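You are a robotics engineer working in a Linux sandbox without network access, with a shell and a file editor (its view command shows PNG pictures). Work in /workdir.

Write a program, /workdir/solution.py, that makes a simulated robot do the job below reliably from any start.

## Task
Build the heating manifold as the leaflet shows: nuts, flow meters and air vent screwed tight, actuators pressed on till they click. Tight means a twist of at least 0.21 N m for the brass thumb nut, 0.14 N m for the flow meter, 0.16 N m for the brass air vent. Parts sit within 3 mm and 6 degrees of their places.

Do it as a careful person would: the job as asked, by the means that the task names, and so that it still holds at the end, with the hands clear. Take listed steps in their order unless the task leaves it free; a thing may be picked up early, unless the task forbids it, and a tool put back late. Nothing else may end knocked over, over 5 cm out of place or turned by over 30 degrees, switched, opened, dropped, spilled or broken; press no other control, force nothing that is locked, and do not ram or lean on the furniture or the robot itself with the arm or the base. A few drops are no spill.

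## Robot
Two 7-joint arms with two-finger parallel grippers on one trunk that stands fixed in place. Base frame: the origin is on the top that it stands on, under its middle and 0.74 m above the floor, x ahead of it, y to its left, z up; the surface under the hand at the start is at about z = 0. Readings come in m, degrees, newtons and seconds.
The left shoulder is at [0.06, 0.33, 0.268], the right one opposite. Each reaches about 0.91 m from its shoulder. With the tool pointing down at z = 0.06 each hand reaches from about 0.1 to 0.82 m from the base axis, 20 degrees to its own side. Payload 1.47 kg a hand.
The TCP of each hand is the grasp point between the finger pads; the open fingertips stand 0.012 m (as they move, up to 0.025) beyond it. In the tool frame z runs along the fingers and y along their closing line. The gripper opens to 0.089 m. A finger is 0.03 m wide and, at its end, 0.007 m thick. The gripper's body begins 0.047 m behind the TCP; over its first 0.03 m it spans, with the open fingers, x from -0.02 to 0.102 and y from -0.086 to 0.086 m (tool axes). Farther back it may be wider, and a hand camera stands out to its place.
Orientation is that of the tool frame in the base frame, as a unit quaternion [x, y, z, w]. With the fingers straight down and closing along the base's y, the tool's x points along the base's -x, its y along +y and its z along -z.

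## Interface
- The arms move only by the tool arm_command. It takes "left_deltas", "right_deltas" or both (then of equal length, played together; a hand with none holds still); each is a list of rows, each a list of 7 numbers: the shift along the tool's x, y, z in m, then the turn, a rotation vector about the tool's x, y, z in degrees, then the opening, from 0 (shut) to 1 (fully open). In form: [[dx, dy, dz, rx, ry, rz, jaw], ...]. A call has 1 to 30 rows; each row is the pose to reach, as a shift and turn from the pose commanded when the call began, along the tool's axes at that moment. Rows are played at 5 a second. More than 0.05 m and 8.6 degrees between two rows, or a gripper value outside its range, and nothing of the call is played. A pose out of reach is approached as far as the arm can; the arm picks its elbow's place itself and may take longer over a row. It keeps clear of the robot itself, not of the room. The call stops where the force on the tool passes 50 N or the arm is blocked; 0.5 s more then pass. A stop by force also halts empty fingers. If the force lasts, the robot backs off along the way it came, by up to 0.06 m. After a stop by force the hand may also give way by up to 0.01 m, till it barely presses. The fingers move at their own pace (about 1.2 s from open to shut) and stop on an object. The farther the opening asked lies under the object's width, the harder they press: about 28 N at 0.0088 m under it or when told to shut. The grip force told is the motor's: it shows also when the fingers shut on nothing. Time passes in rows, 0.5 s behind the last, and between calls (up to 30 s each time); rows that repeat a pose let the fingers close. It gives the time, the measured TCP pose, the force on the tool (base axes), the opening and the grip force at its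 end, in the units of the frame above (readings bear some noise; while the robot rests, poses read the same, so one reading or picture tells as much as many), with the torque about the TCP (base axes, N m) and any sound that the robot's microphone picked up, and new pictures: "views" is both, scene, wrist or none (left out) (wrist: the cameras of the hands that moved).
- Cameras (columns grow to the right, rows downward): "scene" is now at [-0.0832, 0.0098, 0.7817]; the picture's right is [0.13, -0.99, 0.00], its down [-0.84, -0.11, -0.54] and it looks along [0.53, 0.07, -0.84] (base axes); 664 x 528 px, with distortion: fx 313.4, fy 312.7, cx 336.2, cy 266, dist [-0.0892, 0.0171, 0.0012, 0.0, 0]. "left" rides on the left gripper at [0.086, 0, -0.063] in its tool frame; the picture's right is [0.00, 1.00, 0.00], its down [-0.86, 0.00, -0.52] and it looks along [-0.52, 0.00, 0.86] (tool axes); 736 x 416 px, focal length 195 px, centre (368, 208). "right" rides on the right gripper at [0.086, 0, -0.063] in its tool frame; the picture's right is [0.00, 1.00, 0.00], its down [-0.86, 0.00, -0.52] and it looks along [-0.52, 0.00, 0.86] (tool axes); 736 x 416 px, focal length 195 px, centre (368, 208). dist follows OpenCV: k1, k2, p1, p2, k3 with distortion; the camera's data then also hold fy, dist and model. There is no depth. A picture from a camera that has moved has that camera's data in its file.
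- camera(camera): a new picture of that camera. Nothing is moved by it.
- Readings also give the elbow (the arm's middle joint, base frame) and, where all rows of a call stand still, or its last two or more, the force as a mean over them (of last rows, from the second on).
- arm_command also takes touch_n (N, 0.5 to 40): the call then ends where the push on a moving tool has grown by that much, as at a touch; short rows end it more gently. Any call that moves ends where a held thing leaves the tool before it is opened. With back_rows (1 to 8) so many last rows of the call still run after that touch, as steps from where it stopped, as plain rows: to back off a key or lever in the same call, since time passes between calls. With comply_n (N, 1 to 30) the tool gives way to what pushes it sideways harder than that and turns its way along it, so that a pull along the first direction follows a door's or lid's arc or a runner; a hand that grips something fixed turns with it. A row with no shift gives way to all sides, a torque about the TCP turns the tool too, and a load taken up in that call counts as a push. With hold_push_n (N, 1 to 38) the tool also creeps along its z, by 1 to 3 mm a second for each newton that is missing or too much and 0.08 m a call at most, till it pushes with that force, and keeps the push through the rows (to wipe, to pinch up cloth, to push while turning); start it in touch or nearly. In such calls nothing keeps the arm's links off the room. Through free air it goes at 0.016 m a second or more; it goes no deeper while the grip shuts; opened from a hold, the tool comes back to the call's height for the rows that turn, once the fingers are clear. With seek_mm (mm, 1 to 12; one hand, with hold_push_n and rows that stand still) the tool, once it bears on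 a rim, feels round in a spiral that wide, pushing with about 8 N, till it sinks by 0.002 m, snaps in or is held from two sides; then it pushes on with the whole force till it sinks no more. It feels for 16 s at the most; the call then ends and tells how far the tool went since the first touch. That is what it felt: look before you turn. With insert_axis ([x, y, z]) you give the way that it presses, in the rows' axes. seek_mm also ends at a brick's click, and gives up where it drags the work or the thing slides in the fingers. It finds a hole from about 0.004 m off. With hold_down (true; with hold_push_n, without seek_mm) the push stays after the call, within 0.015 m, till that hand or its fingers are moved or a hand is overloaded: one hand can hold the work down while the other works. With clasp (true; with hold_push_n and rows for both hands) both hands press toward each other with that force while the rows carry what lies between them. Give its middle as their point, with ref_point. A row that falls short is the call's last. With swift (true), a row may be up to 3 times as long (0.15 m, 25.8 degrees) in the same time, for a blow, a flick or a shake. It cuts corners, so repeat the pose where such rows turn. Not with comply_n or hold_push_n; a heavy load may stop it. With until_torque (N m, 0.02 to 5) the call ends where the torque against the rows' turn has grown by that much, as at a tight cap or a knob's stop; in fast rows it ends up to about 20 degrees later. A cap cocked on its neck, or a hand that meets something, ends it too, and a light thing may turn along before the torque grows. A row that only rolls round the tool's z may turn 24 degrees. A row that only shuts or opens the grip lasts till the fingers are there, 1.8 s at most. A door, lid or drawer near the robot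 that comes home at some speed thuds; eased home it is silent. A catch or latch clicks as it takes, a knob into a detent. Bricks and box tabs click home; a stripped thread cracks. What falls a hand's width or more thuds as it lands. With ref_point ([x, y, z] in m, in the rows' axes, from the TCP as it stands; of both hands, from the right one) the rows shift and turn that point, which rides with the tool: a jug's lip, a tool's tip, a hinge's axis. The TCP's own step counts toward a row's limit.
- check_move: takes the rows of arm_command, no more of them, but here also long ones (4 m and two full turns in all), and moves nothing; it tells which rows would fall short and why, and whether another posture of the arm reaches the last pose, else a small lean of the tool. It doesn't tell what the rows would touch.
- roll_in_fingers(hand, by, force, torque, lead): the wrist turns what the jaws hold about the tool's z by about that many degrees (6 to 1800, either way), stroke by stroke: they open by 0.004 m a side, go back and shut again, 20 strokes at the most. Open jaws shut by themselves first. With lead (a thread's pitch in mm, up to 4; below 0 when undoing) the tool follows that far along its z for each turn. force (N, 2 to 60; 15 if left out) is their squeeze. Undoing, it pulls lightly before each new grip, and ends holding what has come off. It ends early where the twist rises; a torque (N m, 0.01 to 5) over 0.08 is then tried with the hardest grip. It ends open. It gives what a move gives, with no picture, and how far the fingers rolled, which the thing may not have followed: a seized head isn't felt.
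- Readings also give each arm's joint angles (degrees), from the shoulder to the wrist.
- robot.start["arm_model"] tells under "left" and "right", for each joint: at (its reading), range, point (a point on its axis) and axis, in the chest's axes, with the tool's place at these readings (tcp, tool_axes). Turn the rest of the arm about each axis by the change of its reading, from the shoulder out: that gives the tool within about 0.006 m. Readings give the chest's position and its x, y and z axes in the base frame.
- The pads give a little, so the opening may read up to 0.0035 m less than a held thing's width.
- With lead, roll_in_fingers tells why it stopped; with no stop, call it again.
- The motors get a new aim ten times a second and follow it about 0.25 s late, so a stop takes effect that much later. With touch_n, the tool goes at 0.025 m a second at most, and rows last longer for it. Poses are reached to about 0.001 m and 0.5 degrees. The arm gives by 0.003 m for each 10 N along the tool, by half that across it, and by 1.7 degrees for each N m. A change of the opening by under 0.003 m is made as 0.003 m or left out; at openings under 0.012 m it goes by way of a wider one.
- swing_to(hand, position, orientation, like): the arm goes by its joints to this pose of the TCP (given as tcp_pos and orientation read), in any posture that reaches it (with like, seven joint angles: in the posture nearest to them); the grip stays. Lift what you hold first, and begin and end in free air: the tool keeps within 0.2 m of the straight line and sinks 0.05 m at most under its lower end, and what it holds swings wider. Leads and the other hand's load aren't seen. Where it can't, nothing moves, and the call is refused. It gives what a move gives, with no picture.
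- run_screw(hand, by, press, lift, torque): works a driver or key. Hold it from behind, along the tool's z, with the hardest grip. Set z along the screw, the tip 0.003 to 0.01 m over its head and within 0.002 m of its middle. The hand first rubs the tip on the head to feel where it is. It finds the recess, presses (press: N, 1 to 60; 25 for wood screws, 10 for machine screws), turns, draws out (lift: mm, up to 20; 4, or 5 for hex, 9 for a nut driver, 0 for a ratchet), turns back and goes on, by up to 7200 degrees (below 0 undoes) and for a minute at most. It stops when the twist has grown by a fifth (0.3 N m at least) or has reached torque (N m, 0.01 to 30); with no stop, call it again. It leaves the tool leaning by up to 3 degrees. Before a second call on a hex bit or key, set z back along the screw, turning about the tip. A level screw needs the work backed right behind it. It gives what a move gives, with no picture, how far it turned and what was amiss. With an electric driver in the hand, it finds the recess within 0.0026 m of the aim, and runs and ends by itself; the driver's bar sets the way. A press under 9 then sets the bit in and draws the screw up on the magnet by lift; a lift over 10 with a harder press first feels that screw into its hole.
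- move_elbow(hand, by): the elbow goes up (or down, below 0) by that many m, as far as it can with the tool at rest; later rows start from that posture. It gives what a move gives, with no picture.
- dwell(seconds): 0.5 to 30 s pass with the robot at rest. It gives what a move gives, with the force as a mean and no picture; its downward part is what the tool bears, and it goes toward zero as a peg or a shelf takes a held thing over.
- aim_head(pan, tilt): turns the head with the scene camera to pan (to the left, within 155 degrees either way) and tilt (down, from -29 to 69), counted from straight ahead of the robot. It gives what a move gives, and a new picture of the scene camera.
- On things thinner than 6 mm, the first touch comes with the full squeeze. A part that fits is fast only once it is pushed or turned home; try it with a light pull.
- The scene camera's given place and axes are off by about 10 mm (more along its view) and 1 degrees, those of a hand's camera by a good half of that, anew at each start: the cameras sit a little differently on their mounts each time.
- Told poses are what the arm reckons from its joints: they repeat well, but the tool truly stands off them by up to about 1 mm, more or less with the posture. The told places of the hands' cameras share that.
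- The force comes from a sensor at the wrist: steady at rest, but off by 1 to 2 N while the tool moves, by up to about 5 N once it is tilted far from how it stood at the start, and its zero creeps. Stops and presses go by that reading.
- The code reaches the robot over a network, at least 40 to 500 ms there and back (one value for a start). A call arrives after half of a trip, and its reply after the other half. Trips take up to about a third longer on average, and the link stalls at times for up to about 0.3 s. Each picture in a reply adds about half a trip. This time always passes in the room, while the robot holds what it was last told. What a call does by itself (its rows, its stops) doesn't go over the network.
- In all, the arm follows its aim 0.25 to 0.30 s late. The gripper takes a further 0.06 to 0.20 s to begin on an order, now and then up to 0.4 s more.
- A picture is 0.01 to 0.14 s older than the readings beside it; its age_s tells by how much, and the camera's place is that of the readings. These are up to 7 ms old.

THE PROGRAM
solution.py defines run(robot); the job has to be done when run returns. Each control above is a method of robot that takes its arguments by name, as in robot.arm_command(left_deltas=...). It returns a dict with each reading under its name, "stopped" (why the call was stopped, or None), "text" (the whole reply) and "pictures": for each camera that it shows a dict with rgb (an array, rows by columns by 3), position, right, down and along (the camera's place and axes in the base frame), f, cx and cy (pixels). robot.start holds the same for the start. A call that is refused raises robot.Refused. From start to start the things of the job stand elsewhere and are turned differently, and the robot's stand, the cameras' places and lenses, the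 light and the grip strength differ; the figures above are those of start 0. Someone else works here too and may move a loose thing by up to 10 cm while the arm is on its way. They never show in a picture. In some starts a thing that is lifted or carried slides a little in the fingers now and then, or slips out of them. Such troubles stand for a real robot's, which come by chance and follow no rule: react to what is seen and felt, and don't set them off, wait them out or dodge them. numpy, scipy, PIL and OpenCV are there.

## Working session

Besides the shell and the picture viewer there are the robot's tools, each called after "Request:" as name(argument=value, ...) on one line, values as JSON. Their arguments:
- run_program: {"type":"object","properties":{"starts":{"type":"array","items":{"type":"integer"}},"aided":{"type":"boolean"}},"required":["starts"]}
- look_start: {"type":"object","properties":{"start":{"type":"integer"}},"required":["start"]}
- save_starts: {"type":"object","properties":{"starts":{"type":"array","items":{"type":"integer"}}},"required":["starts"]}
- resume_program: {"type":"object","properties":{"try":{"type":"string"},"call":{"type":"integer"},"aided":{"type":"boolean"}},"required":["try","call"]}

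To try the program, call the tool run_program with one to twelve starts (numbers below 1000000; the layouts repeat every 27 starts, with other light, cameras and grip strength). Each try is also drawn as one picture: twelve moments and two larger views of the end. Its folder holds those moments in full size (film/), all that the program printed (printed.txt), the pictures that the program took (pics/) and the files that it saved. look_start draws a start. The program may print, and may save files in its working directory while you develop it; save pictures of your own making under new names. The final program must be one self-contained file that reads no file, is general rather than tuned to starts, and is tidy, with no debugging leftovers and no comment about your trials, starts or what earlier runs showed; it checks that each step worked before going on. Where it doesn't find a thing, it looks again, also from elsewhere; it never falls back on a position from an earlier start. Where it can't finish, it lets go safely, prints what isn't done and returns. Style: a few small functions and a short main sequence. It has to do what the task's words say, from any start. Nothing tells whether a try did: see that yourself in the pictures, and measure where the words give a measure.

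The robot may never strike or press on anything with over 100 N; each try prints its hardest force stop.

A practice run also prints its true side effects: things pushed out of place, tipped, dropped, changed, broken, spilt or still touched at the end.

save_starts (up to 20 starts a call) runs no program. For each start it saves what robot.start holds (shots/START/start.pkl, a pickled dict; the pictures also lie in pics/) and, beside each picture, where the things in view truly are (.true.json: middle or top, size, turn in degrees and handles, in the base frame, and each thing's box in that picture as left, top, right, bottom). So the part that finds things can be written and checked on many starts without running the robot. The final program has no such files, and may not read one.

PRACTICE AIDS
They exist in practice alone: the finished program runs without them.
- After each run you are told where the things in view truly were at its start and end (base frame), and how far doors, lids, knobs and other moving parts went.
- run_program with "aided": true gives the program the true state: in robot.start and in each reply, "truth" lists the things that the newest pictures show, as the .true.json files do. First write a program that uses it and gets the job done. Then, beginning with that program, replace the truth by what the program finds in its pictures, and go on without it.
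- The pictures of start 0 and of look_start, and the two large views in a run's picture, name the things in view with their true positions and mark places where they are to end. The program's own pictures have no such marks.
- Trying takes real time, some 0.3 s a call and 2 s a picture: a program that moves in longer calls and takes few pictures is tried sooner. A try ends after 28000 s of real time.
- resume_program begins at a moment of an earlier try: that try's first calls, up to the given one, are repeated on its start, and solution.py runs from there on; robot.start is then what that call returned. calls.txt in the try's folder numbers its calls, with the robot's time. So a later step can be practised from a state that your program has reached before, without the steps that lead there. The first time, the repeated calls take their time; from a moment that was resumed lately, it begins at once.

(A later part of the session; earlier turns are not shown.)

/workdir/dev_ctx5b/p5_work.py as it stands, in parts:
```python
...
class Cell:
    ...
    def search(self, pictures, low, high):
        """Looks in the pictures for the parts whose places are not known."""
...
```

```bash
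cd /workdir && cat dev/p5_work.py dev/p6_job.py
```

```text
# ---------------------------------------------------------------- looking and handling

def note(*words):
    pass


def eye_at(x, y, z, heading, lean):
    """The tool pose that puts the camera at this place."""
    R = pointing_down(heading, lean)
    return Pose(np.array([x, y, z]) - R @ CAMERA.p, R)


class Cell:
    """Both arms at the bench."""

    def __init__(self, robot):
        self.arms = [Arm(robot, "left"), Arm(robot, "right")]
        self.bench, self.busy, self.dropped = None, self.arms[0], False

    def other(self, arm):
        return self.arms[arm is self.arms[0]]

    def go(self, arm, goal):
        arm.travel(goal, clear_height(self.bench, arm, goal) if self.bench else 0.3)

    def park(self, arm):
        if not arm.parked():
            self.go(arm, arm.home)

    def use(self, arm):
        self.park(self.other(arm))
        self.busy = arm
        return arm

    # ------------------------------------------------------------ looking

    def calibrate(self, shift):
        """Each hand camera looks at the base from four sides; returns these pictures."""
        taken, bases, centre = [], [], np.array([0.4, 0.02])
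        for arm in self.arms:
            pictures, arm.mount = [], Pose()
            for x, y, z, heading, lean in ((-0.12, 0, 0.3, 0, 0), (-0.02, 0.08, 0.21, -90, 12), (0.04, 0, 0.26, -180, 18), (-0.02, -0.08, 0.2, -270, 18)):
                self.use(arm).travel(eye_at(centre[0] + x + shift, centre[1] + arm.sign * y + shift, z, heading * arm.sign, lean), 0.0)
                pictures.append(arm.look())
                centre = rough_base(pictures[0]).pose.p[:2]
            arm.mount, base, miss = calibrate(pictures)
            note(arm.side, "base", base.p / MM, np.degrees(rotvec(base.R)[2]), "miss", miss, arm.mount.p / MM)
            if miss > 0.8:
                raise Trouble("the base was not seen clearly")
            for picture in pictures:
                picture.camera = picture.told @ arm.mount
            taken += pictures
            bases.append(base)
        self.bench = Bench(bases[0].nudged(bases[0].step_to(bases[1]) / 2))
        return taken

    def survey(self, shift, pictures=()):
        """Looks over the whole bench for the loose parts."""
        pictures = list(pictures)
        for arm in (self.busy, self.other(self.busy)):
            for x, y, heading in ((0.17, 0.09, 0), (0.27, 0.27, -90), (0.17, 0.5, -45), (0.33, 0.44, -90), (0.5, 0.45, -90), (0.47, 0.25, -90)):
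                view = eye_at(x + shift, arm.sign * y + shift, 0.27, heading * arm.sign, 12)
                if arm.strain(view) is not None:
                    self.use(arm).travel(view, 0.22)
                    pictures.append(arm.look())
        self.bench.loose = []
        self.search(pictures, self.bench.low, self.bench.high)
        note("found", *(seen(thing) for thing in self.bench.loose), self.bench.missing(self.arms))

    def search(self, pictures, low, high):
        """Looks in the pictures for the parts whose places are not known."""
        bench = self.bench
        for bars, cell in ((True, 6 * MM), (False, 3 * MM)):
            while wanted := {kind: count for kind, count in bench.missing(self.arms).items() if (kind in BARS) == bars}:
                survey = Survey(pictures, bench.others(), np.maximum(low, bench.low), np.minimum(high, bench.high), cell)
                found = find(wanted, survey, pictures, bench.others(), bench.ground, self.dropped)
                bench.loose += found
                if not found:
                    break

    def look_at(self, arm, thing, tool):
        """Two close pictures of a thing, on the way to this pose of the tool."""
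        arm.opening, pictures = FULL_OPEN, []
        for view in plan_views(self.bench, arm, thing, tool):
            self.go(arm, view)
            pictures.append(arm.look())
        return pictures

    def refresh(self, pictures, centre, reach):
        """Brings the loose parts around the centre up to date; someone may have moved them."""
        bench = self.bench
        for old in sorted(bench.loose, key=lambda thing: thing.distance(centre)):
            others, distance = bench.others(old), old.distance(centre)
            clear = distance < 0.1 and all(picture.shows(old.corners, others).mean() > 0.7 for picture in pictures)
            if distance <= 0 or clear and (distance < 0.06 or merit(old, pictures, others) < 0):
                new = polished(old, pictures, others, bench.ground)
                bench.loose.remove(old)
                if merit(new, pictures, others) > 0:
                    bench.loose.append(new)
                else:
                    note("gone", seen(old), likeness(new, pictures, others))
        self.search(pictures, centre[:2] - reach, centre[:2] + reach)

    def track(self, pictures, near, *others):
        """Finds where the assembly stands now, as its plate is loose on the mat."""
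        bench = self.bench
        things = [thing for thing in bench.assembly if thing.distance(near) < 0.06 or thing.kind == "base"]
        others = [*others, *bench.others(*things)]
        motion = align(things, pictures, others, Pose(near), (0.004, 0.004, 1e-5, 1e-5, 1e-5, 0.015), (6, 4, 3, 2, 2), 0.07)
        for thing in bench.assembly:
            thing.pose = motion @ thing.pose
        note("track", (motion(near) - near)[:2] / MM, np.degrees(rotvec(motion.R)[2]), "base", bench.base.pose.p[:2] / MM,
             *(likeness(thing, pictures, bench.others(thing)) for thing in things[:3]))

    # ------------------------------------------------------------ handling

    def pick(self, kinds):
        """Takes the easiest loose part of these kinds, or a thing that is in its way; returns the arm that holds it."""
        bench = self.bench
        for turn in range(4):
            wanted = [thing for thing in bench.loose if thing.kind in kinds]
            if not wanted:
                break
            thing, plan = plan_next(bench, wanted, self.arms)
            if not plan:
                self.push(wanted[turn % len(wanted)])
                continue
            arm = self.use(plan[1])
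            pictures = self.look_at(arm, thing, thing.pose @ plan[2].pose)
            record("look", thing, arm)
            self.refresh(pictures, thing.middle, 0.15 + thing.shape.reach)
            for same in bench.loose:
                if same.kind == thing.kind and np.linalg.norm(same.middle - thing.middle) < 0.025:
                    if (now := plan_pick(bench, same, [arm])) and (turn or now[0] < plan[0] + 60):
                        self.take(same, *now)
                        return arm
        raise Trouble(f"no {' or '.join(kinds)} was found that can be taken")

    def push(self, thing):
        """Has a close look at a thing that cannot be gripped, and if that is still so, pushes it towards the open."""
        for pushing in (False, True):
            arm, begin, end = plan_push(self.bench, thing, self.arms)
            if pushing:
                self.use(arm).opening = 0.0
                self.go(arm, begin.back(0.05))
                if arm.feel(begin, 5) < 3 * MM:
                    arm.feel(end, 10)
                note("push", seen(thing), (arm.pose.p - begin.p) / MM)
                arm.failed.append(begin)
                arm.play(arm.line(arm.aim.back(0.04), 0.01))
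            self.refresh(self.look_at(self.use(arm), thing, begin), thing.middle, 0.15)
            thing = min(self.bench.loose, key=lambda other: np.linalg.norm(other.middle - thing.middle) + (other.kind != thing.kind))
            if plan_pick(self.bench, thing, self.arms):
                return

    def take(self, thing, cost, arm, grasp, spare):
        tool = thing.pose @ grasp.pose
        note("take", seen(thing), arm.side, "tilt", round(angle(tool.axis, -Z)), "cost", round(cost), "fits", int(grasp.fits), "spare", spare / MM)
        arm.opening = min(grasp.width + spare, FULL_OPEN)
        self.go(arm, tool.back(0.055))
        self.close_on(arm, thing, grasp)
        self.bench.loose.remove(thing)
        arm.move(arm.aim.shifted(Z * 0.01), 0.005)
        arm.move(arm.aim.shifted(Z * 0.02).back(0.04), 0.02)
        self.check_hold(arm, arm.look())

    def close_on(self, arm, thing, grasp):
        tool = thing.pose @ grasp.pose
        short = arm.feel(tool, 7)
        if short < grasp.leeway + 2 * MM:
            arm.grip(grasp.width - 0.011)
            if abs(arm.width - grasp.width + 0.5 * MM) < (3 if grasp.fits else 6) * MM:
                miss = tool.local(arm.pose.p) * [1, 0, 1]
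                arm.held, arm.grasp, arm.held_width = thing.at((grasp.pose @ Pose(miss)).inv()), grasp, arm.width
                return
        arm.failed.append(tool)
        note("short", short / MM, "width", arm.width / MM, grasp.width / MM)
        raise Trouble(f"the fingers did not close on the {thing.kind}")

    def check_hold(self, arm, picture):
        """Makes sure that the part still sits in the fingers as it was taken."""
        arm.check_grip()
        thing = arm.held.at(picture.tool @ arm.held.pose)
        note("hold", seen(thing), likeness(thing, [picture]), arm.width / MM)
        record("hold", thing, arm)

    def hand_over(self, giver):
        """Passes the part to the other hand, so that it is held in a way from which it can be mounted."""
        taker = self.other(giver)
        grasp, pose = plan_handover(self.bench, giver, taker)
        self.go(giver, pose @ giver.held.pose.inv())
        taker.opening = min(grasp.width + 0.016, FULL_OPEN)
        taker.travel((pose @ grasp.pose).back(0.07), taker.aim.p[2])
        taker.move((pose @ grasp.pose).back(0.04))
        pictures, hands = [giver.look(), taker.look()], [hand_for(arm.pose, arm.width, 0) for arm in self.arms]
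        giver.take_stock()
        if not giver.held:
            raise Trouble("the part slipped out")
        expected = giver.held.at(giver.pose @ giver.held.pose)
        record("pass", expected, giver)
        swing = min(0.06, 0.002 / expected.shape.reach)
        thing = settle(expected, pictures, hands, (0.002, 0.0005, 0.002, 0.005, swing, 0.005), giver.pose.R)
        thing = fit(thing, pictures, hands, (0.002, 0.001, 0.002, 0.005, swing, 0.005), (3, 2, 2), giver.pose.R)
        note("pass", seen(expected), "->", seen(thing), likeness(thing, pictures, hands))
        taker.move((thing.pose @ grasp.pose).back(0.04))
        self.close_on(taker, thing, grasp)
        giver.let_go(0.016, 0.08)
        self.use(taker)
        self.check_hold(taker, taker.look())
        return taker

    def fetch(self, kinds):
        """Gets a part of these kinds into a hand, ready to be mounted; returns that arm."""
        for _ in range(5):
            arm = next((arm for arm in self.arms if arm.held), None) or self.pick(kinds)
            checkpoint(self, "p")
            if arm.held.kind in kinds and arm.grasp.fits:
                return arm
            if arm.held.kind in kinds and passable(arm.held.kind, arm.grasp):
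                return self.hand_over(arm)
            self.lay_down(arm)
        raise Trouble(f"no good hold was had on a {' or '.join(kinds)}")

    def lay_down(self, arm):
        thing = plan_laying_down(self.bench, self.use(arm))
        tool = thing.pose @ arm.held.pose.inv()
        self.go(arm, tool.shifted(Z * 0.025))
        arm.feel(tool.shifted(Z * -0.008), 4)
        self.bench.loose.append(thing)
        arm.let_go()
        note("laid down", seen(thing))

    def empty_hands(self):
        """Brings the hands into the clear, and lays down what they hold."""
        for arm in self.arms:
            arm.take_stock()
        for arm in sorted(self.arms, key=lambda arm: bool(arm.held)):
            if arm.held and not self.other(arm).held:
                arm.rise(0.055)
                self.lay_down(arm)
            elif not arm.parked():
                arm.held = None
                arm.grip(arm.width + 0.012)
                arm.play(arm.line(arm.aim.back(0.04), 0.02))

    def recover(self):
        """After a mishap: empties the hands, and looks where it happened for what has gone astray."""
        spot = Thing("nut", Pose([*self.busy.pose.p[:2], 0.02]))
        self.empty_hands()
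        if self.bench.missing(self.arms):
            self.dropped, arm = True, self.use(self.busy)
            self.refresh(self.look_at(arm, spot, Pose(spot.middle + Z * 0.15, arm.aim.R)), spot.middle, 0.2)


# ---------------------------------------------------------------- the job

def slide_on(cell, arm, seat):
    """Brings the held part over its seat and feels it down past the rim."""
    bench, joint, tool = cell.bench, JOINTS[seat.kind], arm.held.pose.inv()
    turns = range(0, 360, 15) if seat.kind in ROUND else (0, 180) if seat.kind == "strap" else (0,)
    grip = bench.place_of(seat, joint.rest).inv() @ plan_approach(bench, arm, bench.place_of(seat, joint.rest), tool, arm.width, turns) @ tool
    over = lambda height, offset=0.0: (bench.place_of(seat, height) @ grip).shifted(offset * MM)
    height = lambda: (arm.pose.p - over(0).p)[2] / MM
    cell.go(arm, over(joint.rim + 14))
    picture = arm.look()
    cell.check_hold(arm, picture)
    cell.track([picture], bench.place_of(seat).p, arm.held.at(picture.tool @ arm.held.pose))

    def poke(offset, force):
        up = min(height() + 4, joint.rim + 6)
        arm.follow(arm.line(arm.aim.shifted(Z * max(0, up - height()) * MM)) + [over(up, offset)])
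        arm.feel(over(joint.rest - 6, offset), force, 0.003)
        note("poke", offset[:2], height(), (arm.pose.p - over(0).p)[:2] / MM, arm.force)
        return height()

    drop = joint.rim - joint.rest
    limit = poke(5 * unit(over(0).R[:, 1] * [1, 1, 0]), 3) - 0.55 * drop if drop < 9 else joint.rest + 6
    for offset in [0 * X] + [1.5 * spin(Z, heading) @ X for heading in (0, 180, 90, 270)]:
        if poke(offset, 8) < limit:
            return
    poke(0 * X, 4)
    arm.play([arm.aim] * 10, hold_push_n=8, seek_mm=5, insert_axis=(-arm.aim.R[2]).tolist())
    note("sought", height(), (arm.pose.p - over(0).p)[:2] / MM, tail(arm))
    if height() > limit:
        raise Trouble(f"the {seat.kind} did not slide onto its seat")


def tail(arm):
    return arm.reply["text"].split("head pan")[1][20:130]


def place(cell, seats):
    """Puts a part on one of the seats; returns that seat."""
    arm = cell.fetch(sorted({seat.kind for seat in seats}))
    checkpoint(cell, "h")
    seat = next(seat for seat in seats if seat.kind == arm.held.kind)
    for each in cell.arms:
        each.snaps = 0
    slide_on(cell, arm, seat)
    cell.bench.mounted[seat] = Thing(seat.kind, cell.bench.place_of(seat, JOINTS[seat.kind].rest))
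    arm.let_go(0.010)
    checkpoint(cell, "s")
    return seat


def inspect(cell, arm, seat):
    """Looks how many mm over its final place the part stands; if it is not on its seat, it counts as loose again."""
    bench, part = cell.bench, cell.bench.mounted[seat]
    pictures = cell.look_at(arm, part, arm.aim)
    del bench.mounted[seat]
    cell.track(pictures, part.middle, part)
    others = bench.others()
    record("confirm", part, arm)
    clearness = lambda thing: likeness(thing, pictures, others)[1][0]
    leeway = (0.001, 0.004, 1e-5, 1e-5, 1e-5, 0.003) if seat.kind in BARS else (0.0005, 0.0005, 1e-5, 1e-5, 1e-5, 0.1 * (seat.kind == "strap") + 1e-5)
    fits = {height: fit(part.at(bench.place_of(seat, height)), pictures, others, leeway) for height in np.arange(0, JOINTS[seat.kind].rest + 1)}
    height = max(fits, key=lambda height: clearness(fits[height]))
    off = bench.place_of(seat, height).step_to(fits[height].pose)
    note("inspect", seen(fits[height]), height, off[:2] / MM, np.degrees(off[5]), likeness(fits[height], pictures, others), np.array([clearness(t) for t in fits.values()]))
    if clearness(fits[height]) < 0.2 or np.linalg.norm(off[:2]) > 2.2 * MM or abs(off[5]) > np.radians(4.5):
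        cell.dropped = True
        bench.loose += [fits[height]] * int(clearness(fits[height]) >= 0.2)
        raise Trouble(f"the {seat.kind} does not sit on its seat")
    bench.mounted[seat] = fits[height] if seat.kind in BARS else part.at(bench.place_of(seat, height))
    return height


def reach_over(cell, arm, part, tool, width):
    """Brings the hand over a mounted part, turned so that it has room; returns the tool's pose at the part."""
    goal = plan_approach(cell.bench, arm, part.pose, tool, width, range(0, 360, 15), part) @ tool
    cell.go(arm, goal.back(0.05))
    return goal


def tighten(cell, arm, seat):
    """Screws the part down till it holds well over the twist that counts as tight, twice in a row."""
    part, joint = cell.bench.mounted[seat], JOINTS[seat.kind]
    grasp = min(grasps(seat.kind, Z, True), key=lambda grasp: grasp.cost)
    arm.opening = grasp.width + 0.012
    if arm.feel(reach_over(cell, arm, part, grasp.pose, grasp.width), 7) > 2.5 * MM:
        raise Trouble(f"the fingers did not get round the {seat.kind}")
    travel, rolled, holds = 360 * joint.rest / joint.pitch, 0.0, 0
    while holds < 2 and rolled < 1.6 * travel:
        why = arm.call("roll_in_fingers", hand=arm.side, by=min(travel, 1800), force=20, torque=1.5 * joint.tight, lead=joint.pitch)
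        arm.aim, arm.opening = arm.pose, arm.width
        note("roll", arm.pose.p / MM, tail(arm))
        rolled += arm.reply["fingers rolled"]
        holds = holds + 1 if why and "torque" in why else 0
        if why and not holds:
            break
    arm.let_go(0.004)
    if holds < 2:
        raise Trouble(f"the {seat.kind} did not get tight")


def click_on(cell, arm, seat):
    """Presses on the part's top with the shut fingers, harder and harder, till it clicks."""
    part, clicked = cell.bench.mounted[seat], lambda: any(each.snaps for each in cell.arms)
    arm.opening = 0.014
    tool = Pose(Z * (part.shape.corners[:, 2].max() + fingertip(arm.opening)), DOWN)
    arm.feel(reach_over(cell, arm, part, tool, arm.opening).back(-0.008), 5)
    for force in (18, 26, 32, 38):
        if not clicked():
            arm.play([arm.aim] * 6, hold_push_n=force)
            note("press", force, arm.pose.p / MM, arm.force, tail(arm))
    if not clicked():
        arm.move(arm.aim.back(0.003))
        arm.feel(arm.aim.back(-0.022), 40, 0.001)
        note("ramp", arm.pose.p / MM, arm.force, tail(arm))
    arm.move(arm.aim.back(0.04), 0.01)
    if not clicked():
        raise Trouble(f"the {seat.kind} did not click")


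def secure(cell, seat):
    """Checks the part on its seat and makes it fast."""
    arm, joint = cell.busy, JOINTS[seat.kind]
    inspect(cell, arm, seat)
    if joint.rest:
        (tighten if joint.pitch else click_on)(cell, arm, seat)
        cell.bench.mounted[seat].pose = cell.bench.place_of(seat)
        if inspect(cell, arm, seat) > 3:
            note("SEEMS HIGH")


def fill(cell, seats, mishaps):
    """Mounts a part on one of the seats, and returns that seat."""
    if mishaps:
        cell.recover()
        known = {thing.kind for thing in cell.bench.loose} | {seat.kind for seat in seats if seat in cell.bench.mounted}
        if mishaps % 4 == 0 or not any(seat.kind in known for seat in seats):
            cell.survey(0.02 * (mishaps % 3 - 1))
    checkpoint(cell, -1)
    seat = next((seat for seat in seats if seat in cell.bench.mounted), None) or place(cell, seats)
    secure(cell, seat)
    return seat


def persist(action, tries=7):
    """Calls the action, with the number of mishaps so far, till it works."""
    for mishaps in range(tries):
        try:
            return action(mishaps)
        except Trouble as trouble:
            note("TROUBLE", trouble)
            if mishaps == tries - 1:
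                raise


def run(robot):
    cell, done = Cell(robot), []
    try:
        if not restore(cell, done):
            persist(lambda mishaps: cell.survey(0.0, cell.calibrate(0.015 * mishaps * (-1) ** mishaps)), 4)
        for step in LEAFLET:
            while seats := [seat for seat in step if seat not in done]:
                done.append(persist(functools.partial(fill, cell, seats)))
        print("The manifold is built.")
    except Trouble as trouble:
        print(f"Stopped: {trouble}.")
        print("Not done:", ", ".join(seat.kind for step in LEAFLET for seat in step if seat not in done))
        with contextlib.suppress(Trouble):
            persist(lambda _: cell.empty_hands(), 3)
    for arm in cell.arms:
        with contextlib.suppress(Trouble):
            persist(lambda _: cell.park(arm), 2)
```

```bash
cd /workdir && cat dev/harness.py dev/rec.py dev/view.py tmp/edit.py tmp/mk.py tmp/cl.py; ls runs | tail -30; df -h . | tail -1
```

```text
"""development wrapper: runs the built source with call logging and notes"""
import sys,time,traceback,pickle,numpy as np
sys.path.insert(0,'/workdir/dev')
from rec import Rec
import build
NAMES={'red bar':'red flow bar','blue bar':'blue return bar','strap':'clamp strap','collar':'red lock collar','nut':'brass thumb nut','meter':'flow meter','vent':'brass air vent','actuator':'white actuator'}
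def launch(robot,entry='run',extra='',resume=None):
    src=build.source()+extra;open('src.py','w').write(src)
    g={'__name__':'sol'};exec(compile(src,'src.py','exec'),g)
    robot=Rec(robot);f=open('notes.txt','w');rf=open('records.pkl','wb')
    def fmt(w):
        if isinstance(w,(np.ndarray,tuple)):
            try: a=np.ravel(w).astype(float);return str(np.round(a,2 if np.abs(a).max()<2 else 1).tolist()).replace(' ','')
            except Exception: pass
        return '%.3g'%w if isinstance(w,float) else str(w).replace('\n',' | ')
    def note(*words): f.write('[%d %.0fs] '%(robot.n,robot.time)+' '.join(map(fmt,words))+'\n');f.flush()
    def seen(t):
        tilt=g['angle'](t.pose.axis,g['Z']);out='%s(%d,%d,%d|%d)'%(t.kind,*np.round(t.middle*1000),round(tilt))
        ts=[u for u in robot.truth if u['name']==NAMES.get(t.kind,t.kind) and np.linalg.norm(u['centre']-t.middle)<0.03]
        if ts:
            u=min(ts,key=lambda u:np.linalg.norm(u['centre']-t.middle));mid=(t.corners.min(0)+t.corners.max(0))/2 if False else t.middle
            out+='{%.1f,%.1f,%.1f|%d}'%(*((u['centre']-mid)*1000),round(u['tilt']-tilt))
        return out
    P=lambda q:(q.p,q.R);T=lambda ts:[(t.kind,*P(t.pose)) for t in ts]
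    def snapshot(cell):
        b=cell.bench
        return dict(n=robot.n,model=robot.start['arm_model'],chest=robot.start['chest position'],origin=P(b.origin),base=P(b.base.pose),loose=T(b.loose),
            mounted={tuple(s):T([t])[0] for s,t in b.mounted.items()},busy=cell.arms.index(cell.busy),dropped=cell.dropped,done=[tuple(s) for s in DONE[0]],
            arms=[dict(mount=P(a.mount),opening=a.opening,width=a.width,held=a.held and (a.held.kind,*P(a.held.pose),a.held_width,dict(vars(a.grasp),pose=P(a.grasp.pose)))) for a in cell.arms])
    cur=[0];DONE=[[]];CELL=[None]
    def record(label,thing,arm):
        pickle.dump(dict(snapshot(CELL[0]),label=label,thing=T([thing])[0],side=arm.side,index=robot.index),rf);rf.flush()
    def checkpoint(cell,k):
        if isinstance(k,int): note('=== step',len(DONE[0]))
        pickle.dump(snapshot(cell),open('state_%d.pkl'%robot.n,'wb'))
    st=pickle.load(open('/workdir/runs/%s/state_%s.pkl'%resume,'rb')) if resume else None
    if st: robot.start=dict(robot.start,arm_model=st['model']);robot.start['chest position']=st['chest'];robot.n=st['n']
    def restore(cell,done):
        DONE[0]=done;CELL[0]=cell
        if not st: return False
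        load(g,cell,st);done+=[g['Seat'](*s) for s in st['done']]
        return True
    g.update(checkpoint=checkpoint,restore=restore,note=note,seen=seen,record=record,ROBOT=robot)
    try: g[entry](robot)
    except Exception:
        note('EXC',traceback.format_exc());print(traceback.format_exc()[-200:])
    note('end real %.0f cpu %.0f'%(time.time()-robot.t0,time.process_time()))
def load(g,cell,st):
    Pose,Thing=g['Pose'],g['Thing'];b=cell.bench=g['Bench'](Pose(*st['origin']));b.base.pose=Pose(*st['base'])
    b.loose=[Thing(k,Pose(p,R)) for k,p,R in st['loose']];b.mounted={g['Seat'](*s):Thing(k,Pose(p,R)) for s,(k,p,R) in st['mounted'].items()}
    for a,d in zip(cell.arms,st['arms']):
        a.mount=Pose(*d['mount']);a.opening=d['opening'];h=d['held'];a.held,a.held_width,a.grasp=(Thing(h[0],Pose(h[1],h[2])),h[3],g['Grasp'].__new__(g['Grasp'])) if h else (None,0,None)
        if h: vars(a.grasp).update(h[4],pose=Pose(*h[4]['pose']))
    if cell.arms: cell.busy=cell.arms[st['busy']]
    cell.dropped=st['dropped']
import pickle,time,os,numpy as np,cv2
LIMIT=7500
class Rec:
    """development proxy: logs every call; pictures go to files of their own"""
    def __init__(s,robot):
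        s._r=robot;s.start=robot.start;s.Refused=robot.Refused;s.n=0;s.time=0;s.truth=[];s.index=-1;s.f=open('calls.pkl','wb');s._dump(('start',{},robot.start));s.t0=time.time()
    def _dump(s,x):
        s.index+=1;name,kw,r=x;pics={}
        for cam,p in (r.get('pictures') or {}).items():
            f='img_%04d_%s.png'%(s.index,cam);cv2.imwrite(f,p['rgb'][...,::-1]);pics[cam]=dict(p,rgb=f)
        pickle.dump((name,kw,dict(r,pictures=pics)),s.f);s.f.flush()
    def __getattr__(s,name):
        fn=getattr(s._r,name)
        def call(**kw):
            if time.time()-s.t0>LIMIT: raise RuntimeError('real time limit')
            try: r=fn(**kw)
            except s.Refused as e:
                s._dump((name,kw,{'refused':str(e)}));raise
            s.n+=1;s.last=r;s.truth=([t for t in r['truth']]+[t for t in s.truth if not any(u['name']==t['name'] and np.linalg.norm(np.subtract(u['centre'],t['centre']))<0.035 for u in r['truth'])])[:60] if name=='camera' and r.get('truth') else s.truth;s.time=r.get('time',s.time);s._dump((name,kw,r));return r
        return call
def calls(path):
    f=open(path+'/calls.pkl','rb');out=[]
    while True:
        try: out.append(pickle.load(f))
        except EOFError: return out
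def picture(path,reply):
    (cam,p),=reply['pictures'].items()
    return dict(p,side=cam,rgb=cv2.imread(path+'/'+p['rgb'])[...,::-1].copy() if isinstance(p['rgb'],str) else p['rgb'])
import cv2,numpy as np
def crop(p,things,centre,half,scale,others=(),draw=True):
    """zoomed crop of Picture p around world point with outlines of things"""
    c=p.project(np.asarray(centre));M=np.array([[scale,0,(half-c[0])*scale],[0,scale,(half-c[1])*scale]])
    im=cv2.warpAffine(p.rgb[:,:,::-1],M,(int(2*half*scale),)*2,flags=cv2.INTER_CUBIC)
    if draw:
        for t in things:
            _,uv,n=p.outline(t,[o for o in others if o is not t])
            for q in uv@M[:,:2].T+M[:,2]: cv2.circle(im,(int(q[0]*16),int(q[1]*16)),14,(255,0,255),-1,cv2.LINE_AA,4)
    return im
def whole(p,things,scale=1,rows=300,label=True):
    im=cv2.resize(p.rgb[:rows,:,::-1],None,fx=scale,fy=scale,interpolation=cv2.INTER_CUBIC)
    for t in things:
        _,uv,n=p.outline(t,[o for o in things if o is not t])
        for q in (uv+.5)*scale-.5: cv2.circle(im,(int(q[0]*16),int(q[1]*16)),10,(255,0,255),-1,cv2.LINE_AA,4)
        if len(uv) and label: cv2.putText(im,t.kind[:7],tuple(int(v) for v in uv.min(0)*scale),0,0.4,(0,255,255),1)
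    return im
def tile(ims,n):
    ims=list(ims)
    while len(ims)%n: ims.append(ims[0]*0)
    return np.vstack([np.hstack(ims[i:i+n]) for i in range(0,len(ims),n)])
def sub(p,pairs):
    s=open(p).read()
    for a,b in pairs:
        assert s.count(a)==1,(p,a,s.count(a))
        s=s.replace(a,b)
    open(p,'w').write(s)
def between(p,a,b,new):
    s=open(p).read();i=s.index(a);j=s.index(b,i) if b else len(s)
    open(p,'w').write(s[:i]+new+s[j:])
"""mk.py [run step] [entry extra-file]: writes the dev wrapper solution.py"""
import sys
a=sys.argv[1:]
res=',resume=(%r,%r)'%(a[0],a[1]) if a and a[0]!='-' else ''
ex=',%r,open(%r).read()'%(a[2],'/workdir/'+a[3]) if len(a)>2 else ''
open('/workdir/solution.py','w').write("import sys;sys.path.insert(0,'/workdir/dev')\nimport harness\ndef run(robot): harness.launch(robot%s%s)\n"%(ex,res))
import sys;sys.path.insert(0,'/workdir/dev')
from rec import calls
import numpy as np
from scipy.spatial.transform import Rotation
run,a,b=sys.argv[1],int(sys.argv[2]),int(sys.argv[3])
cs=calls('/workdir/runs/'+run);off=int(sys.argv[4]) if len(sys.argv)>4 else 0;k=off-1
for n,kw,r in cs:
    k+='refused' not in r
    if not a<=k<=b or n in('dwell','start'): continue
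    side='left' if ('left_deltas' in kw or kw.get('hand')=='left') else 'right'
    kk=' '.join('%s=%s'%(x[:7],len(v) if 'deltas' in x else np.round(v,2).tolist() if isinstance(v,list) else v) for x,v in kw.items())
    if 'text' in r and 'time' in r and n!='camera':
        R=Rotation.from_quat(r[side+'_orientation']).as_matrix()
        print(k,n[:4],kk,np.round(np.array(r[side+'_tcp_pos'])*1000,1).tolist(),'tilt%.0f'%np.degrees(np.arccos(min(1,-R[2,2]))),'F',r[side+'_ft_force'],'w%.1f'%(1000*r[side+'_grip_width']),'j',np.round(r[side+'_joint angles']).astype(int).tolist(),r['text'].split('head pan')[-1].split(']',1)[1].replace('\n',' ').replace('the force on the tool changed by as much as was asked; the commanded pose now lies on the row\'s line, as far along as the tool got','touch')[:260])
    else: print(k,n[:4],kk,r.get('refused',''))
019_start119
020_start120
020_start121
020_start122
020_start123
020_start124
020_start125
020_start126
020_start127
020_start128
020_start129
020_start130
020_start131
021_start132
021_start133
021_start134
022_start21
022_start4
023_start135
023_start136
023_start138
023_start140
023_start141
023_start147
023_start148
023_start150
023_start152
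023_start153
023_start156
023_start158
/dev/vda        252G  3.7G   78G   5% /
```

```bash
cd /workdir && head -c 4500 runs/023_start152/notes.txt; echo ......; head -c 3500 runs/023_start138/notes.txt
```

```text
[13 32s] left base [407.0,0.7,15.0] 0.438 miss 0.306 [-1.8,-4.2,6.5]
[23 66s] right base [407.8,0.5,15.0] 0.208 miss 0.327 [7.1,-2.0,5.3]
[51 131s] found blue bar(406,246,50|2){1.7,-1.4,1.3|-2} red bar(432,287,44|1){1.8,2.4,4.4|17} strap(201,81,13|5){1.6,0.4,-0.5|-1} strap(198,143,13|8){1.7,-0.4,-0.6|-4} actuator(429,-376,30|90){-0.5,-1.2,0.3|0} actuator(550,-354,30|90){-0.0,-1.1,-0.0|0} actuator(233,12,30|90){-0.5,0.7,0.4|0} red thermometer(289,-443,15|0){0.1,0.0,0.8|0} blue thermometer(569,-278,24|0){-0.3,-0.6,0.6|0} vent(253,-199,24|90){-0.2,0.2,1.1|0} collar(423,-436,12|27){-0.2,-0.2,1.0|2} collar(229,-412,16|0){0.1,1.1,0.4|0} collar(223,-148,15|0){-0.6,0.3,0.8|0} nut(318,-187,15|11){0.9,-0.1,0.7|-11} nut(280,357,16|0){1.3,0.2,-0.1|0} meter(320,-318,19|97){-1.3,0.6,1.5|0} meter(218,-337,18|93){0.9,0.8,0.4|1} meter(311,-378,20|97){0.1,0.9,0.4|0} {}
[51 131s] === step 0
[55 165s] take red bar(432,285,46|4){1.9,4.0,2.1|14} left tilt 4 cost 64 fits 1 spare 16
[61 176s] hold red bar(432,283,113|4){1.2,3.6,2.2|13} [0.94,0.18] 15.6
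[63 180s] hold red bar(451,2,93|0){3.8,-0.7,1.9|14} [1.16,0.18] 15.6
[63 180s] track [-0.38,-0.02] 0.189 base [407.1,0.4] [-0.08,0.39]
[65 184s] poke [0.0,0.0] 11.6 [-0.34,0.58] [-0.2,0.0,-5.1]
[67 187s] poke [1.5,0.0] 12 [1.56,-1.12] [-0.5,0.0,-4.9]
[69 190s] poke [-1.5,0.0] 10.5 [-2.1,0.2] [-0.1,-0.1,-5.5]
[71 192s] poke [0.0,1.5] 11.7 [0.36,1.28] [-0.3,0.1,-5.3]
[73 195s] poke [-0.0,-1.5] 11.5 [-0.24,-1.32] [-0.4,-0.1,-4.8]
[75 198s] poke [0.0,0.0] 11.6 [-0.14,-0.02] [-0.4,0.0,-5.2]
[76 210s] sought 5.58 [-4.2,2.6]  | stopped in row 10 (left hand): it sank and bears again, or is held from two sides; the commanded pose is now 
[82 216s] track [-0.01,0.37] -0.151 base [407.1,0.9] [0.57,0.53]
[82 216s] inspect red bar(452,1,61|0){-0.6,2.2,7.5|14} 0 [0.41,-0.43] -0.0106 [0.94,0.1] [0.1]
[82 216s] TROUBLE the red bar does not sit on its seat
[90 226s] === step 0
[94 234s] take blue bar(408,246,49|1){-0.2,-0.8,1.6|-1} left tilt 1 cost 1 fits 1 spare 16
[100 244s] hold blue bar(408,246,120|1){-0.1,0.0,1.5|-1} [1.51,0.0] 32
[102 248s] hold blue bar(361,0,94|0){0.7,-0.2,2.1|0} [1.74,0.0] 32
[102 248s] track [-0.46,-0.4] -0.0538 base [406.6,0.5] [0.03,0.18]
[104 252s] poke [0.0,0.0] -1.1 [0.81,0.58] [1.5,0.2,-4.8]
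[110 258s] track [0.71,0.99] 0.132 base [407.3,1.6] [0.1,0.4]
[110 258s] inspect blue bar(362,0,61|0){0.3,0.6,0.5|0} 0 [0.8,-0.6] -0.0143 [1.63,0.48] [0.48]
[110 258s] === step 1
[114 268s] gone red bar(551,3,47|1) [0.76,0.09]
[114 268s] TROUBLE no red bar was found that can be taken
[152 353s] found strap(202,81,17|176){0.8,-0.3,-4.8|-172} actuator(429,-376,30|90){-0.5,-1.1,0.3|0} actuator(550,-354,30|90){-0.0,-1.1,0.1|0} strap(198,143,12|4){1.9,-0.2,0.1|0} actuator(233,13,30|90){-0.1,0.1,0.1|0} red thermometer(289,-443,15|0){0.1,0.2,0.8|0} blue thermometer(568,-279,24|0){0.9,-0.0,0.7|0} vent(253,-199,24|90){-0.2,0.4,1.0|0} collar(222,-148,16|0){-0.2,-0.2,0.5|0} collar(423,-436,12|30){-0.5,0.2,1.3|-1} nut(318,-186,15|8){0.6,-0.6,1.2|-8} collar(229,-412,15|0){-0.1,1.1,0.5|0} nut(280,357,16|0){1.1,0.5,0.0|0} meter(311,-378,19|97){0.4,1.0,0.6|0} meter(320,-318,19|97){-1.5,1.0,0.6|0} meter(218,-337,18|94){0.7,-0.1,0.4|0} {'red bar': 1}
[152 353s] === step 1
[152 353s] TROUBLE no red bar was found that can be taken
[190 456s] found strap(202,81,16|176){0.8,-0.3,-4.3|-172} strap(199,143,17|176){1.3,0.1,-4.9|-172} actuator(428,-376,30|90){-0.0,-1.0,0.4|0} actuator(550,-354,29|90){-0.1,-1.3,0.8|0} actuator(233,13,29|90){-0.1,0.3,0.7|0} red thermometer(289,-443,15|0){0.2,0.2,0.7|0} blue thermometer(568,-279,24|0){0.6,-0.2,0.9|0} vent(254,-199,24|90){-0.5,0.4,1.1|0} collar(222,-148,16|0){-0.4,-0.1,0.5|0} collar(229,-412,16|0){-0.2,0.9,0.4|0} collar(423,-436,12|28){-0.4,0.2,1.1|1} nut(319,-187,16|0){-0.0,0.3,-0.0|0} nut(280,357,16|0){0.8,-0.1,-0.0|0} meter(218,-337,17|96){1.2,-0.2,1.1|-2} meter(311,-378,19|97){0.2,1.0,1.3|0} meter(320,-317,19|97){-1.3,0.4,0.6|0} {'red bar': 1}
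[190 456s] === step 1
[190 456s] TROUBLE no red bar was found that can be taken
[225 558s] found strap(202,81,16|176){1.3,-0.2,-4.5|-172} strap(198,143,17|176){1.9,0.1,-4.9|-172} actuator(233,13,30|90){0.2,-0.1,0.3|0} actuator(429,-376,29|90){-0.7,-0.8,0.5|0} actuator(550,-354,30|90){0.4,-1.1,0.3|0} red thermometer(289,-443,15|0){-0.0,0.2,0.7|0} blue thermometer(568,-279,24|0){0.8,-0.3,0.7|0} vent(253,-199,24|90){-0.2,0.2,1.0|0} collar(229,-411,16|0){-0.2,-0.1,0.4|0} collar(222,-148,16|0){-0.1,-0.4,0.4|0} collar(423,-436,12|27......
[13 29s] left base [358.3,50.7,15.0] 0.0148 miss 0.352 [-5.4,2.3,-7.0]
[23 62s] right base [357.8,50.3,15.0] 0.386 miss 0.332 [3.1,0.5,-3.9]
[53 129s] found blue bar(260,223,28|86){-0.8,-1.0,1.7|-4} red bar(421,463,47|0){0.5,-0.3,0.4|0} strap(218,133,17|0){-0.5,0.1,-0.1|0} actuator(410,-278,29|90) strap(159,89,13|9){-0.5,0.4,0.7|1} actuator(413,-138,30|90){-0.1,0.0,0.3|0} red thermometer(346,-176,24|0){0.3,0.2,0.7|0} blue thermometer(501,-333,24|0){0.5,-0.5,0.7|0} vent(36,-96,15|90){-0.8,2.4,1.0|0} collar(480,-263,16|0){0.8,-0.8,0.5|0} collar(527,-205,15|0){0.5,-1.2,0.6|0} collar(169,-340,15|0){0.1,1.0,0.5|0} nut(230,352,17|15){1.3,-0.9,-0.6|-15} nut(226,-302,15|8){1.3,0.0,1.3|-8} meter(225,-11,17|99){0.8,-1.0,2.7|-2} meter(341,-296,19|97){-0.4,0.2,0.5|0} meter(290,-187,19|97){0.5,0.4,0.6|0} actuator(407,-425,23|117) {}
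[53 129s] === step 0
[57 164s] take red bar(421,463,47|0){0.5,0.1,0.4|0} left tilt 0 cost 0 fits 1 spare 16
[63 175s] hold red bar(421,463,116|0){0.4,0.4,-0.0|0} [1.87,0.25] 31.9
[65 180s] hold red bar(404,51,93|0){0.4,-0.5,-0.3|0} [1.88,0.12] 31.9
[65 180s] track [-0.64,-1.44] 0.0149 base [357.4,49.1] [0.69,0.47]
[67 184s] poke [0.0,0.0] 3.42 [0.11,0.05] [0.5,0.3,-4.6]
[73 190s] track [0.59,0.25] -0.18 base [358.0,49.5] [0.95,0.6]
[73 190s] inspect red bar(404,49,61|0){-0.5,-0.2,3.5|2} 0 [0.25,0.54] -0.0219 [1.48,0.4] [0.4]
[73 190s] === step 1
[77 197s] take blue bar(260,223,30|84){-0.6,-1.0,-0.3|-2} left tilt 6 cost 126 fits 0 spare 16
[83 208s] hold blue bar(259,228,100|84){-0.7,0.2,-0.1|-1} [1.83,0.39] 67.1
[89 221s] pass blue bar(272,2,132|45){-0.2,-0.6,-1.4|-1} -> blue bar(273,1,132|45){-0.7,0.0,-0.6|-1} [1.84,0.38]
[96 233s] hold blue bar(273,1,131|45){-0.9,1.1,-0.6|-1} [1.84,0.0] 31.9
[98 238s] hold blue bar(313,49,95|0){0.5,-0.9,-0.7|1} [1.81,0.0] 31.9
[98 238s] track [-1.66,0.71] 0.141 base [356.3,50.3] [0.12,0.58]
[100 244s] poke [0.0,0.0] 1.28 [0.98,0.76] [0.4,0.2,-4.7]
[108 254s] track [1.02,-0.38] 0.208 base [357.3,50.1] [0.66,0.63]
[108 254s] inspect blue bar(312,51,61|0){0.3,-1.2,0.5|0} 0 [-1.39,-0.63] 0.0219 [1.82,0.5] [0.5]
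[108 254s] === step 2
[113 266s] take strap(219,134,17|0){-1.3,-0.9,0.2|0} left tilt 0 cost 0 fits 1 spare 16
[119 276s] hold strap(220,134,87|0){-0.3,-0.9,-0.2|0} [1.7,0.51] 20
[121 281s] hold strap(357,137,119|0){-0.5,-0.2,-0.5|1} [1.9,0.53] 20
[121 281s] track [1.51,-0.61] -0.274 base [358.4,49.5] [0.93,0.6] [0.19,0.25] [1.53,0.43]
[123 284s] poke [0.0,0.0] 23.7 [0.42,-0.26] [0.2,0.4,0.4]
[125 287s] poke [1.5,0.0] 28.1 [2.0,-0.6] [0.4,0.3,-0.4]
[127 290s] poke [-1.5,0.0] 22.6 [-1.88,0.44] [0.3,0.1,-1.3]
[129 293s] poke [0.0,1.5] 20.8 [0.12,1.84] [0.5,-0.1,-1.1]
[131 296s] poke [-0.0,-1.5] 20.1 [-0.18,-0.56] [-0.6,4.1,1.8]
[133 298s] poke [0.0,0.0] 20.5 [0.02,-0.26] [0.4,1.2,-0.8]
[134 307s] sought 13 [-1.28,0.04] stopped in row 10 (left hand): it sank and bears again, or is held from two sides; the commanded pose is now t
[134 307s] TROUBLE the strap did not slide onto its seat
[141 320s] laid down strap(367,276,17|0)
[141 320s] === step 2
[145 324s] take strap(369,277,17|0){0.2,-0.4,0.4|0} left tilt 0 cost 0 fits 1 spare 16
[151 334s] hold strap(370,277,87|0){-0.8,-0.6,0.4|0} [1.75,0.54] 20
[153 337s] hold strap(358,137,119|0){-1.4,-0.4,-0.1|0} [1.89,0.54] 20
[153 337s] track [0.03,-0.05] 0.0945 base [358.6,49.4] [0.78,0.55] [0.36,0.15] [1.48,0.44]
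[155 341s] poke [0.0,0.0] 21.9 [0.05,-0.51] [0.6,0.1,-1.5]
[157 343s] poke [1.5,0.0] 22.2 [1.25,-0.41] [0.6,0.3,-1.5]
[159 346s] pok
```

```bash
cd /workdir && grep -h " hold " runs/023_*/notes.txt | awk '{print $4,$5,$6,$7}' | python3 -c "
import sys,re,collections
import numpy as np
d=collections.defaultdict(list)
for l in sys.stdin:
    m=re.search(r'(.*?)\(.*?\)\{(.*?),(.*?),(.*?)\|(.*?)\} \[(.*?),(.*?)\]',l)
    if m: d[m[1]].append([float(x) for x in m.groups()[1:]])
    else: d['none '+l.split('(')[0]].append([0]*6)
for k,v in d.items():
    v=np.array(v);e=np.linalg.norm(v[:,:3]-np.median(v[:,:3],0),axis=1)
    print(k,len(v),'med',np.median(v,0).round(2),'err pct',np.percentile(e,[50,80,95,100]).round(1),'tilt',np.percentile(np.abs(v[:,3]),[50,80,95,100]))
"
```

```text
red bar 25 med [-0.3   0.    0.    0.    1.79  0.12] err pct [1.2 2.3 4.1 4.6] tilt [ 1.   1.  10.8 14. ]
blue bar 29 med [-0.2   0.6  -0.1   0.    1.79  0.  ] err pct [ 2.1  3.5 10.7 12.9] tilt [1. 1. 1. 1.]
strap 49 med [-0.6  -0.2   0.2   0.    1.83  0.52] err pct [1.3 1.8 3.4 5.7] tilt [0. 2. 4. 5.]
nut 44 med [-0.55  0.05  0.1   0.    1.54  0.45] err pct [1.1 1.4 2.1 2.7] tilt [ 0.   1.   6.1 11. ]
meter 168 med [-0.4   0.2   0.9   0.    1.31  0.24] err pct [ 1.6  2.2  3.3 11.3] tilt [1.   1.   5.65 9.  ]
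collar 45 med [-0.5   0.   -0.2   0.    1.49  0.4 ] err pct [0.9 1.3 2.  2.8] tilt [0. 0. 1. 6.]
vent 18 med [-0.5  -0.25  0.5   0.5   1.58  0.4 ] err pct [0.9 1.4 2.6 3. ] tilt [1. 1. 2. 2.]
actuator 23 med [-0.4  -0.4   1.    1.    1.46  0.36] err pct [ 1.6  2.6  7.  19.8] tilt [ 1.   1.   2.8 28. ]
none actuator 33 med [0. 0. 0. 0. 0. 0.] err pct [0. 0. 0. 0.] tilt [0. 0. 0. 0.]
red thermometer 14 med [-0.2   0.35  0.4   1.    1.68  0.44] err pct [1.3 2.2 2.6 2.6] tilt [1.  1.4 5.  5. ]
blue thermometer 13 med [-0.4  -0.2   0.6   0.    1.5   0.51] err pct [1.  1.3 1.6 1.7] tilt [0.  1.6 3.2 5. ]
none no good hold was
 17 med [0. 0. 0. 0. 0. 0.] err pct [0. 0. 0. 0.] tilt [0. 0. 0. 0.]
```

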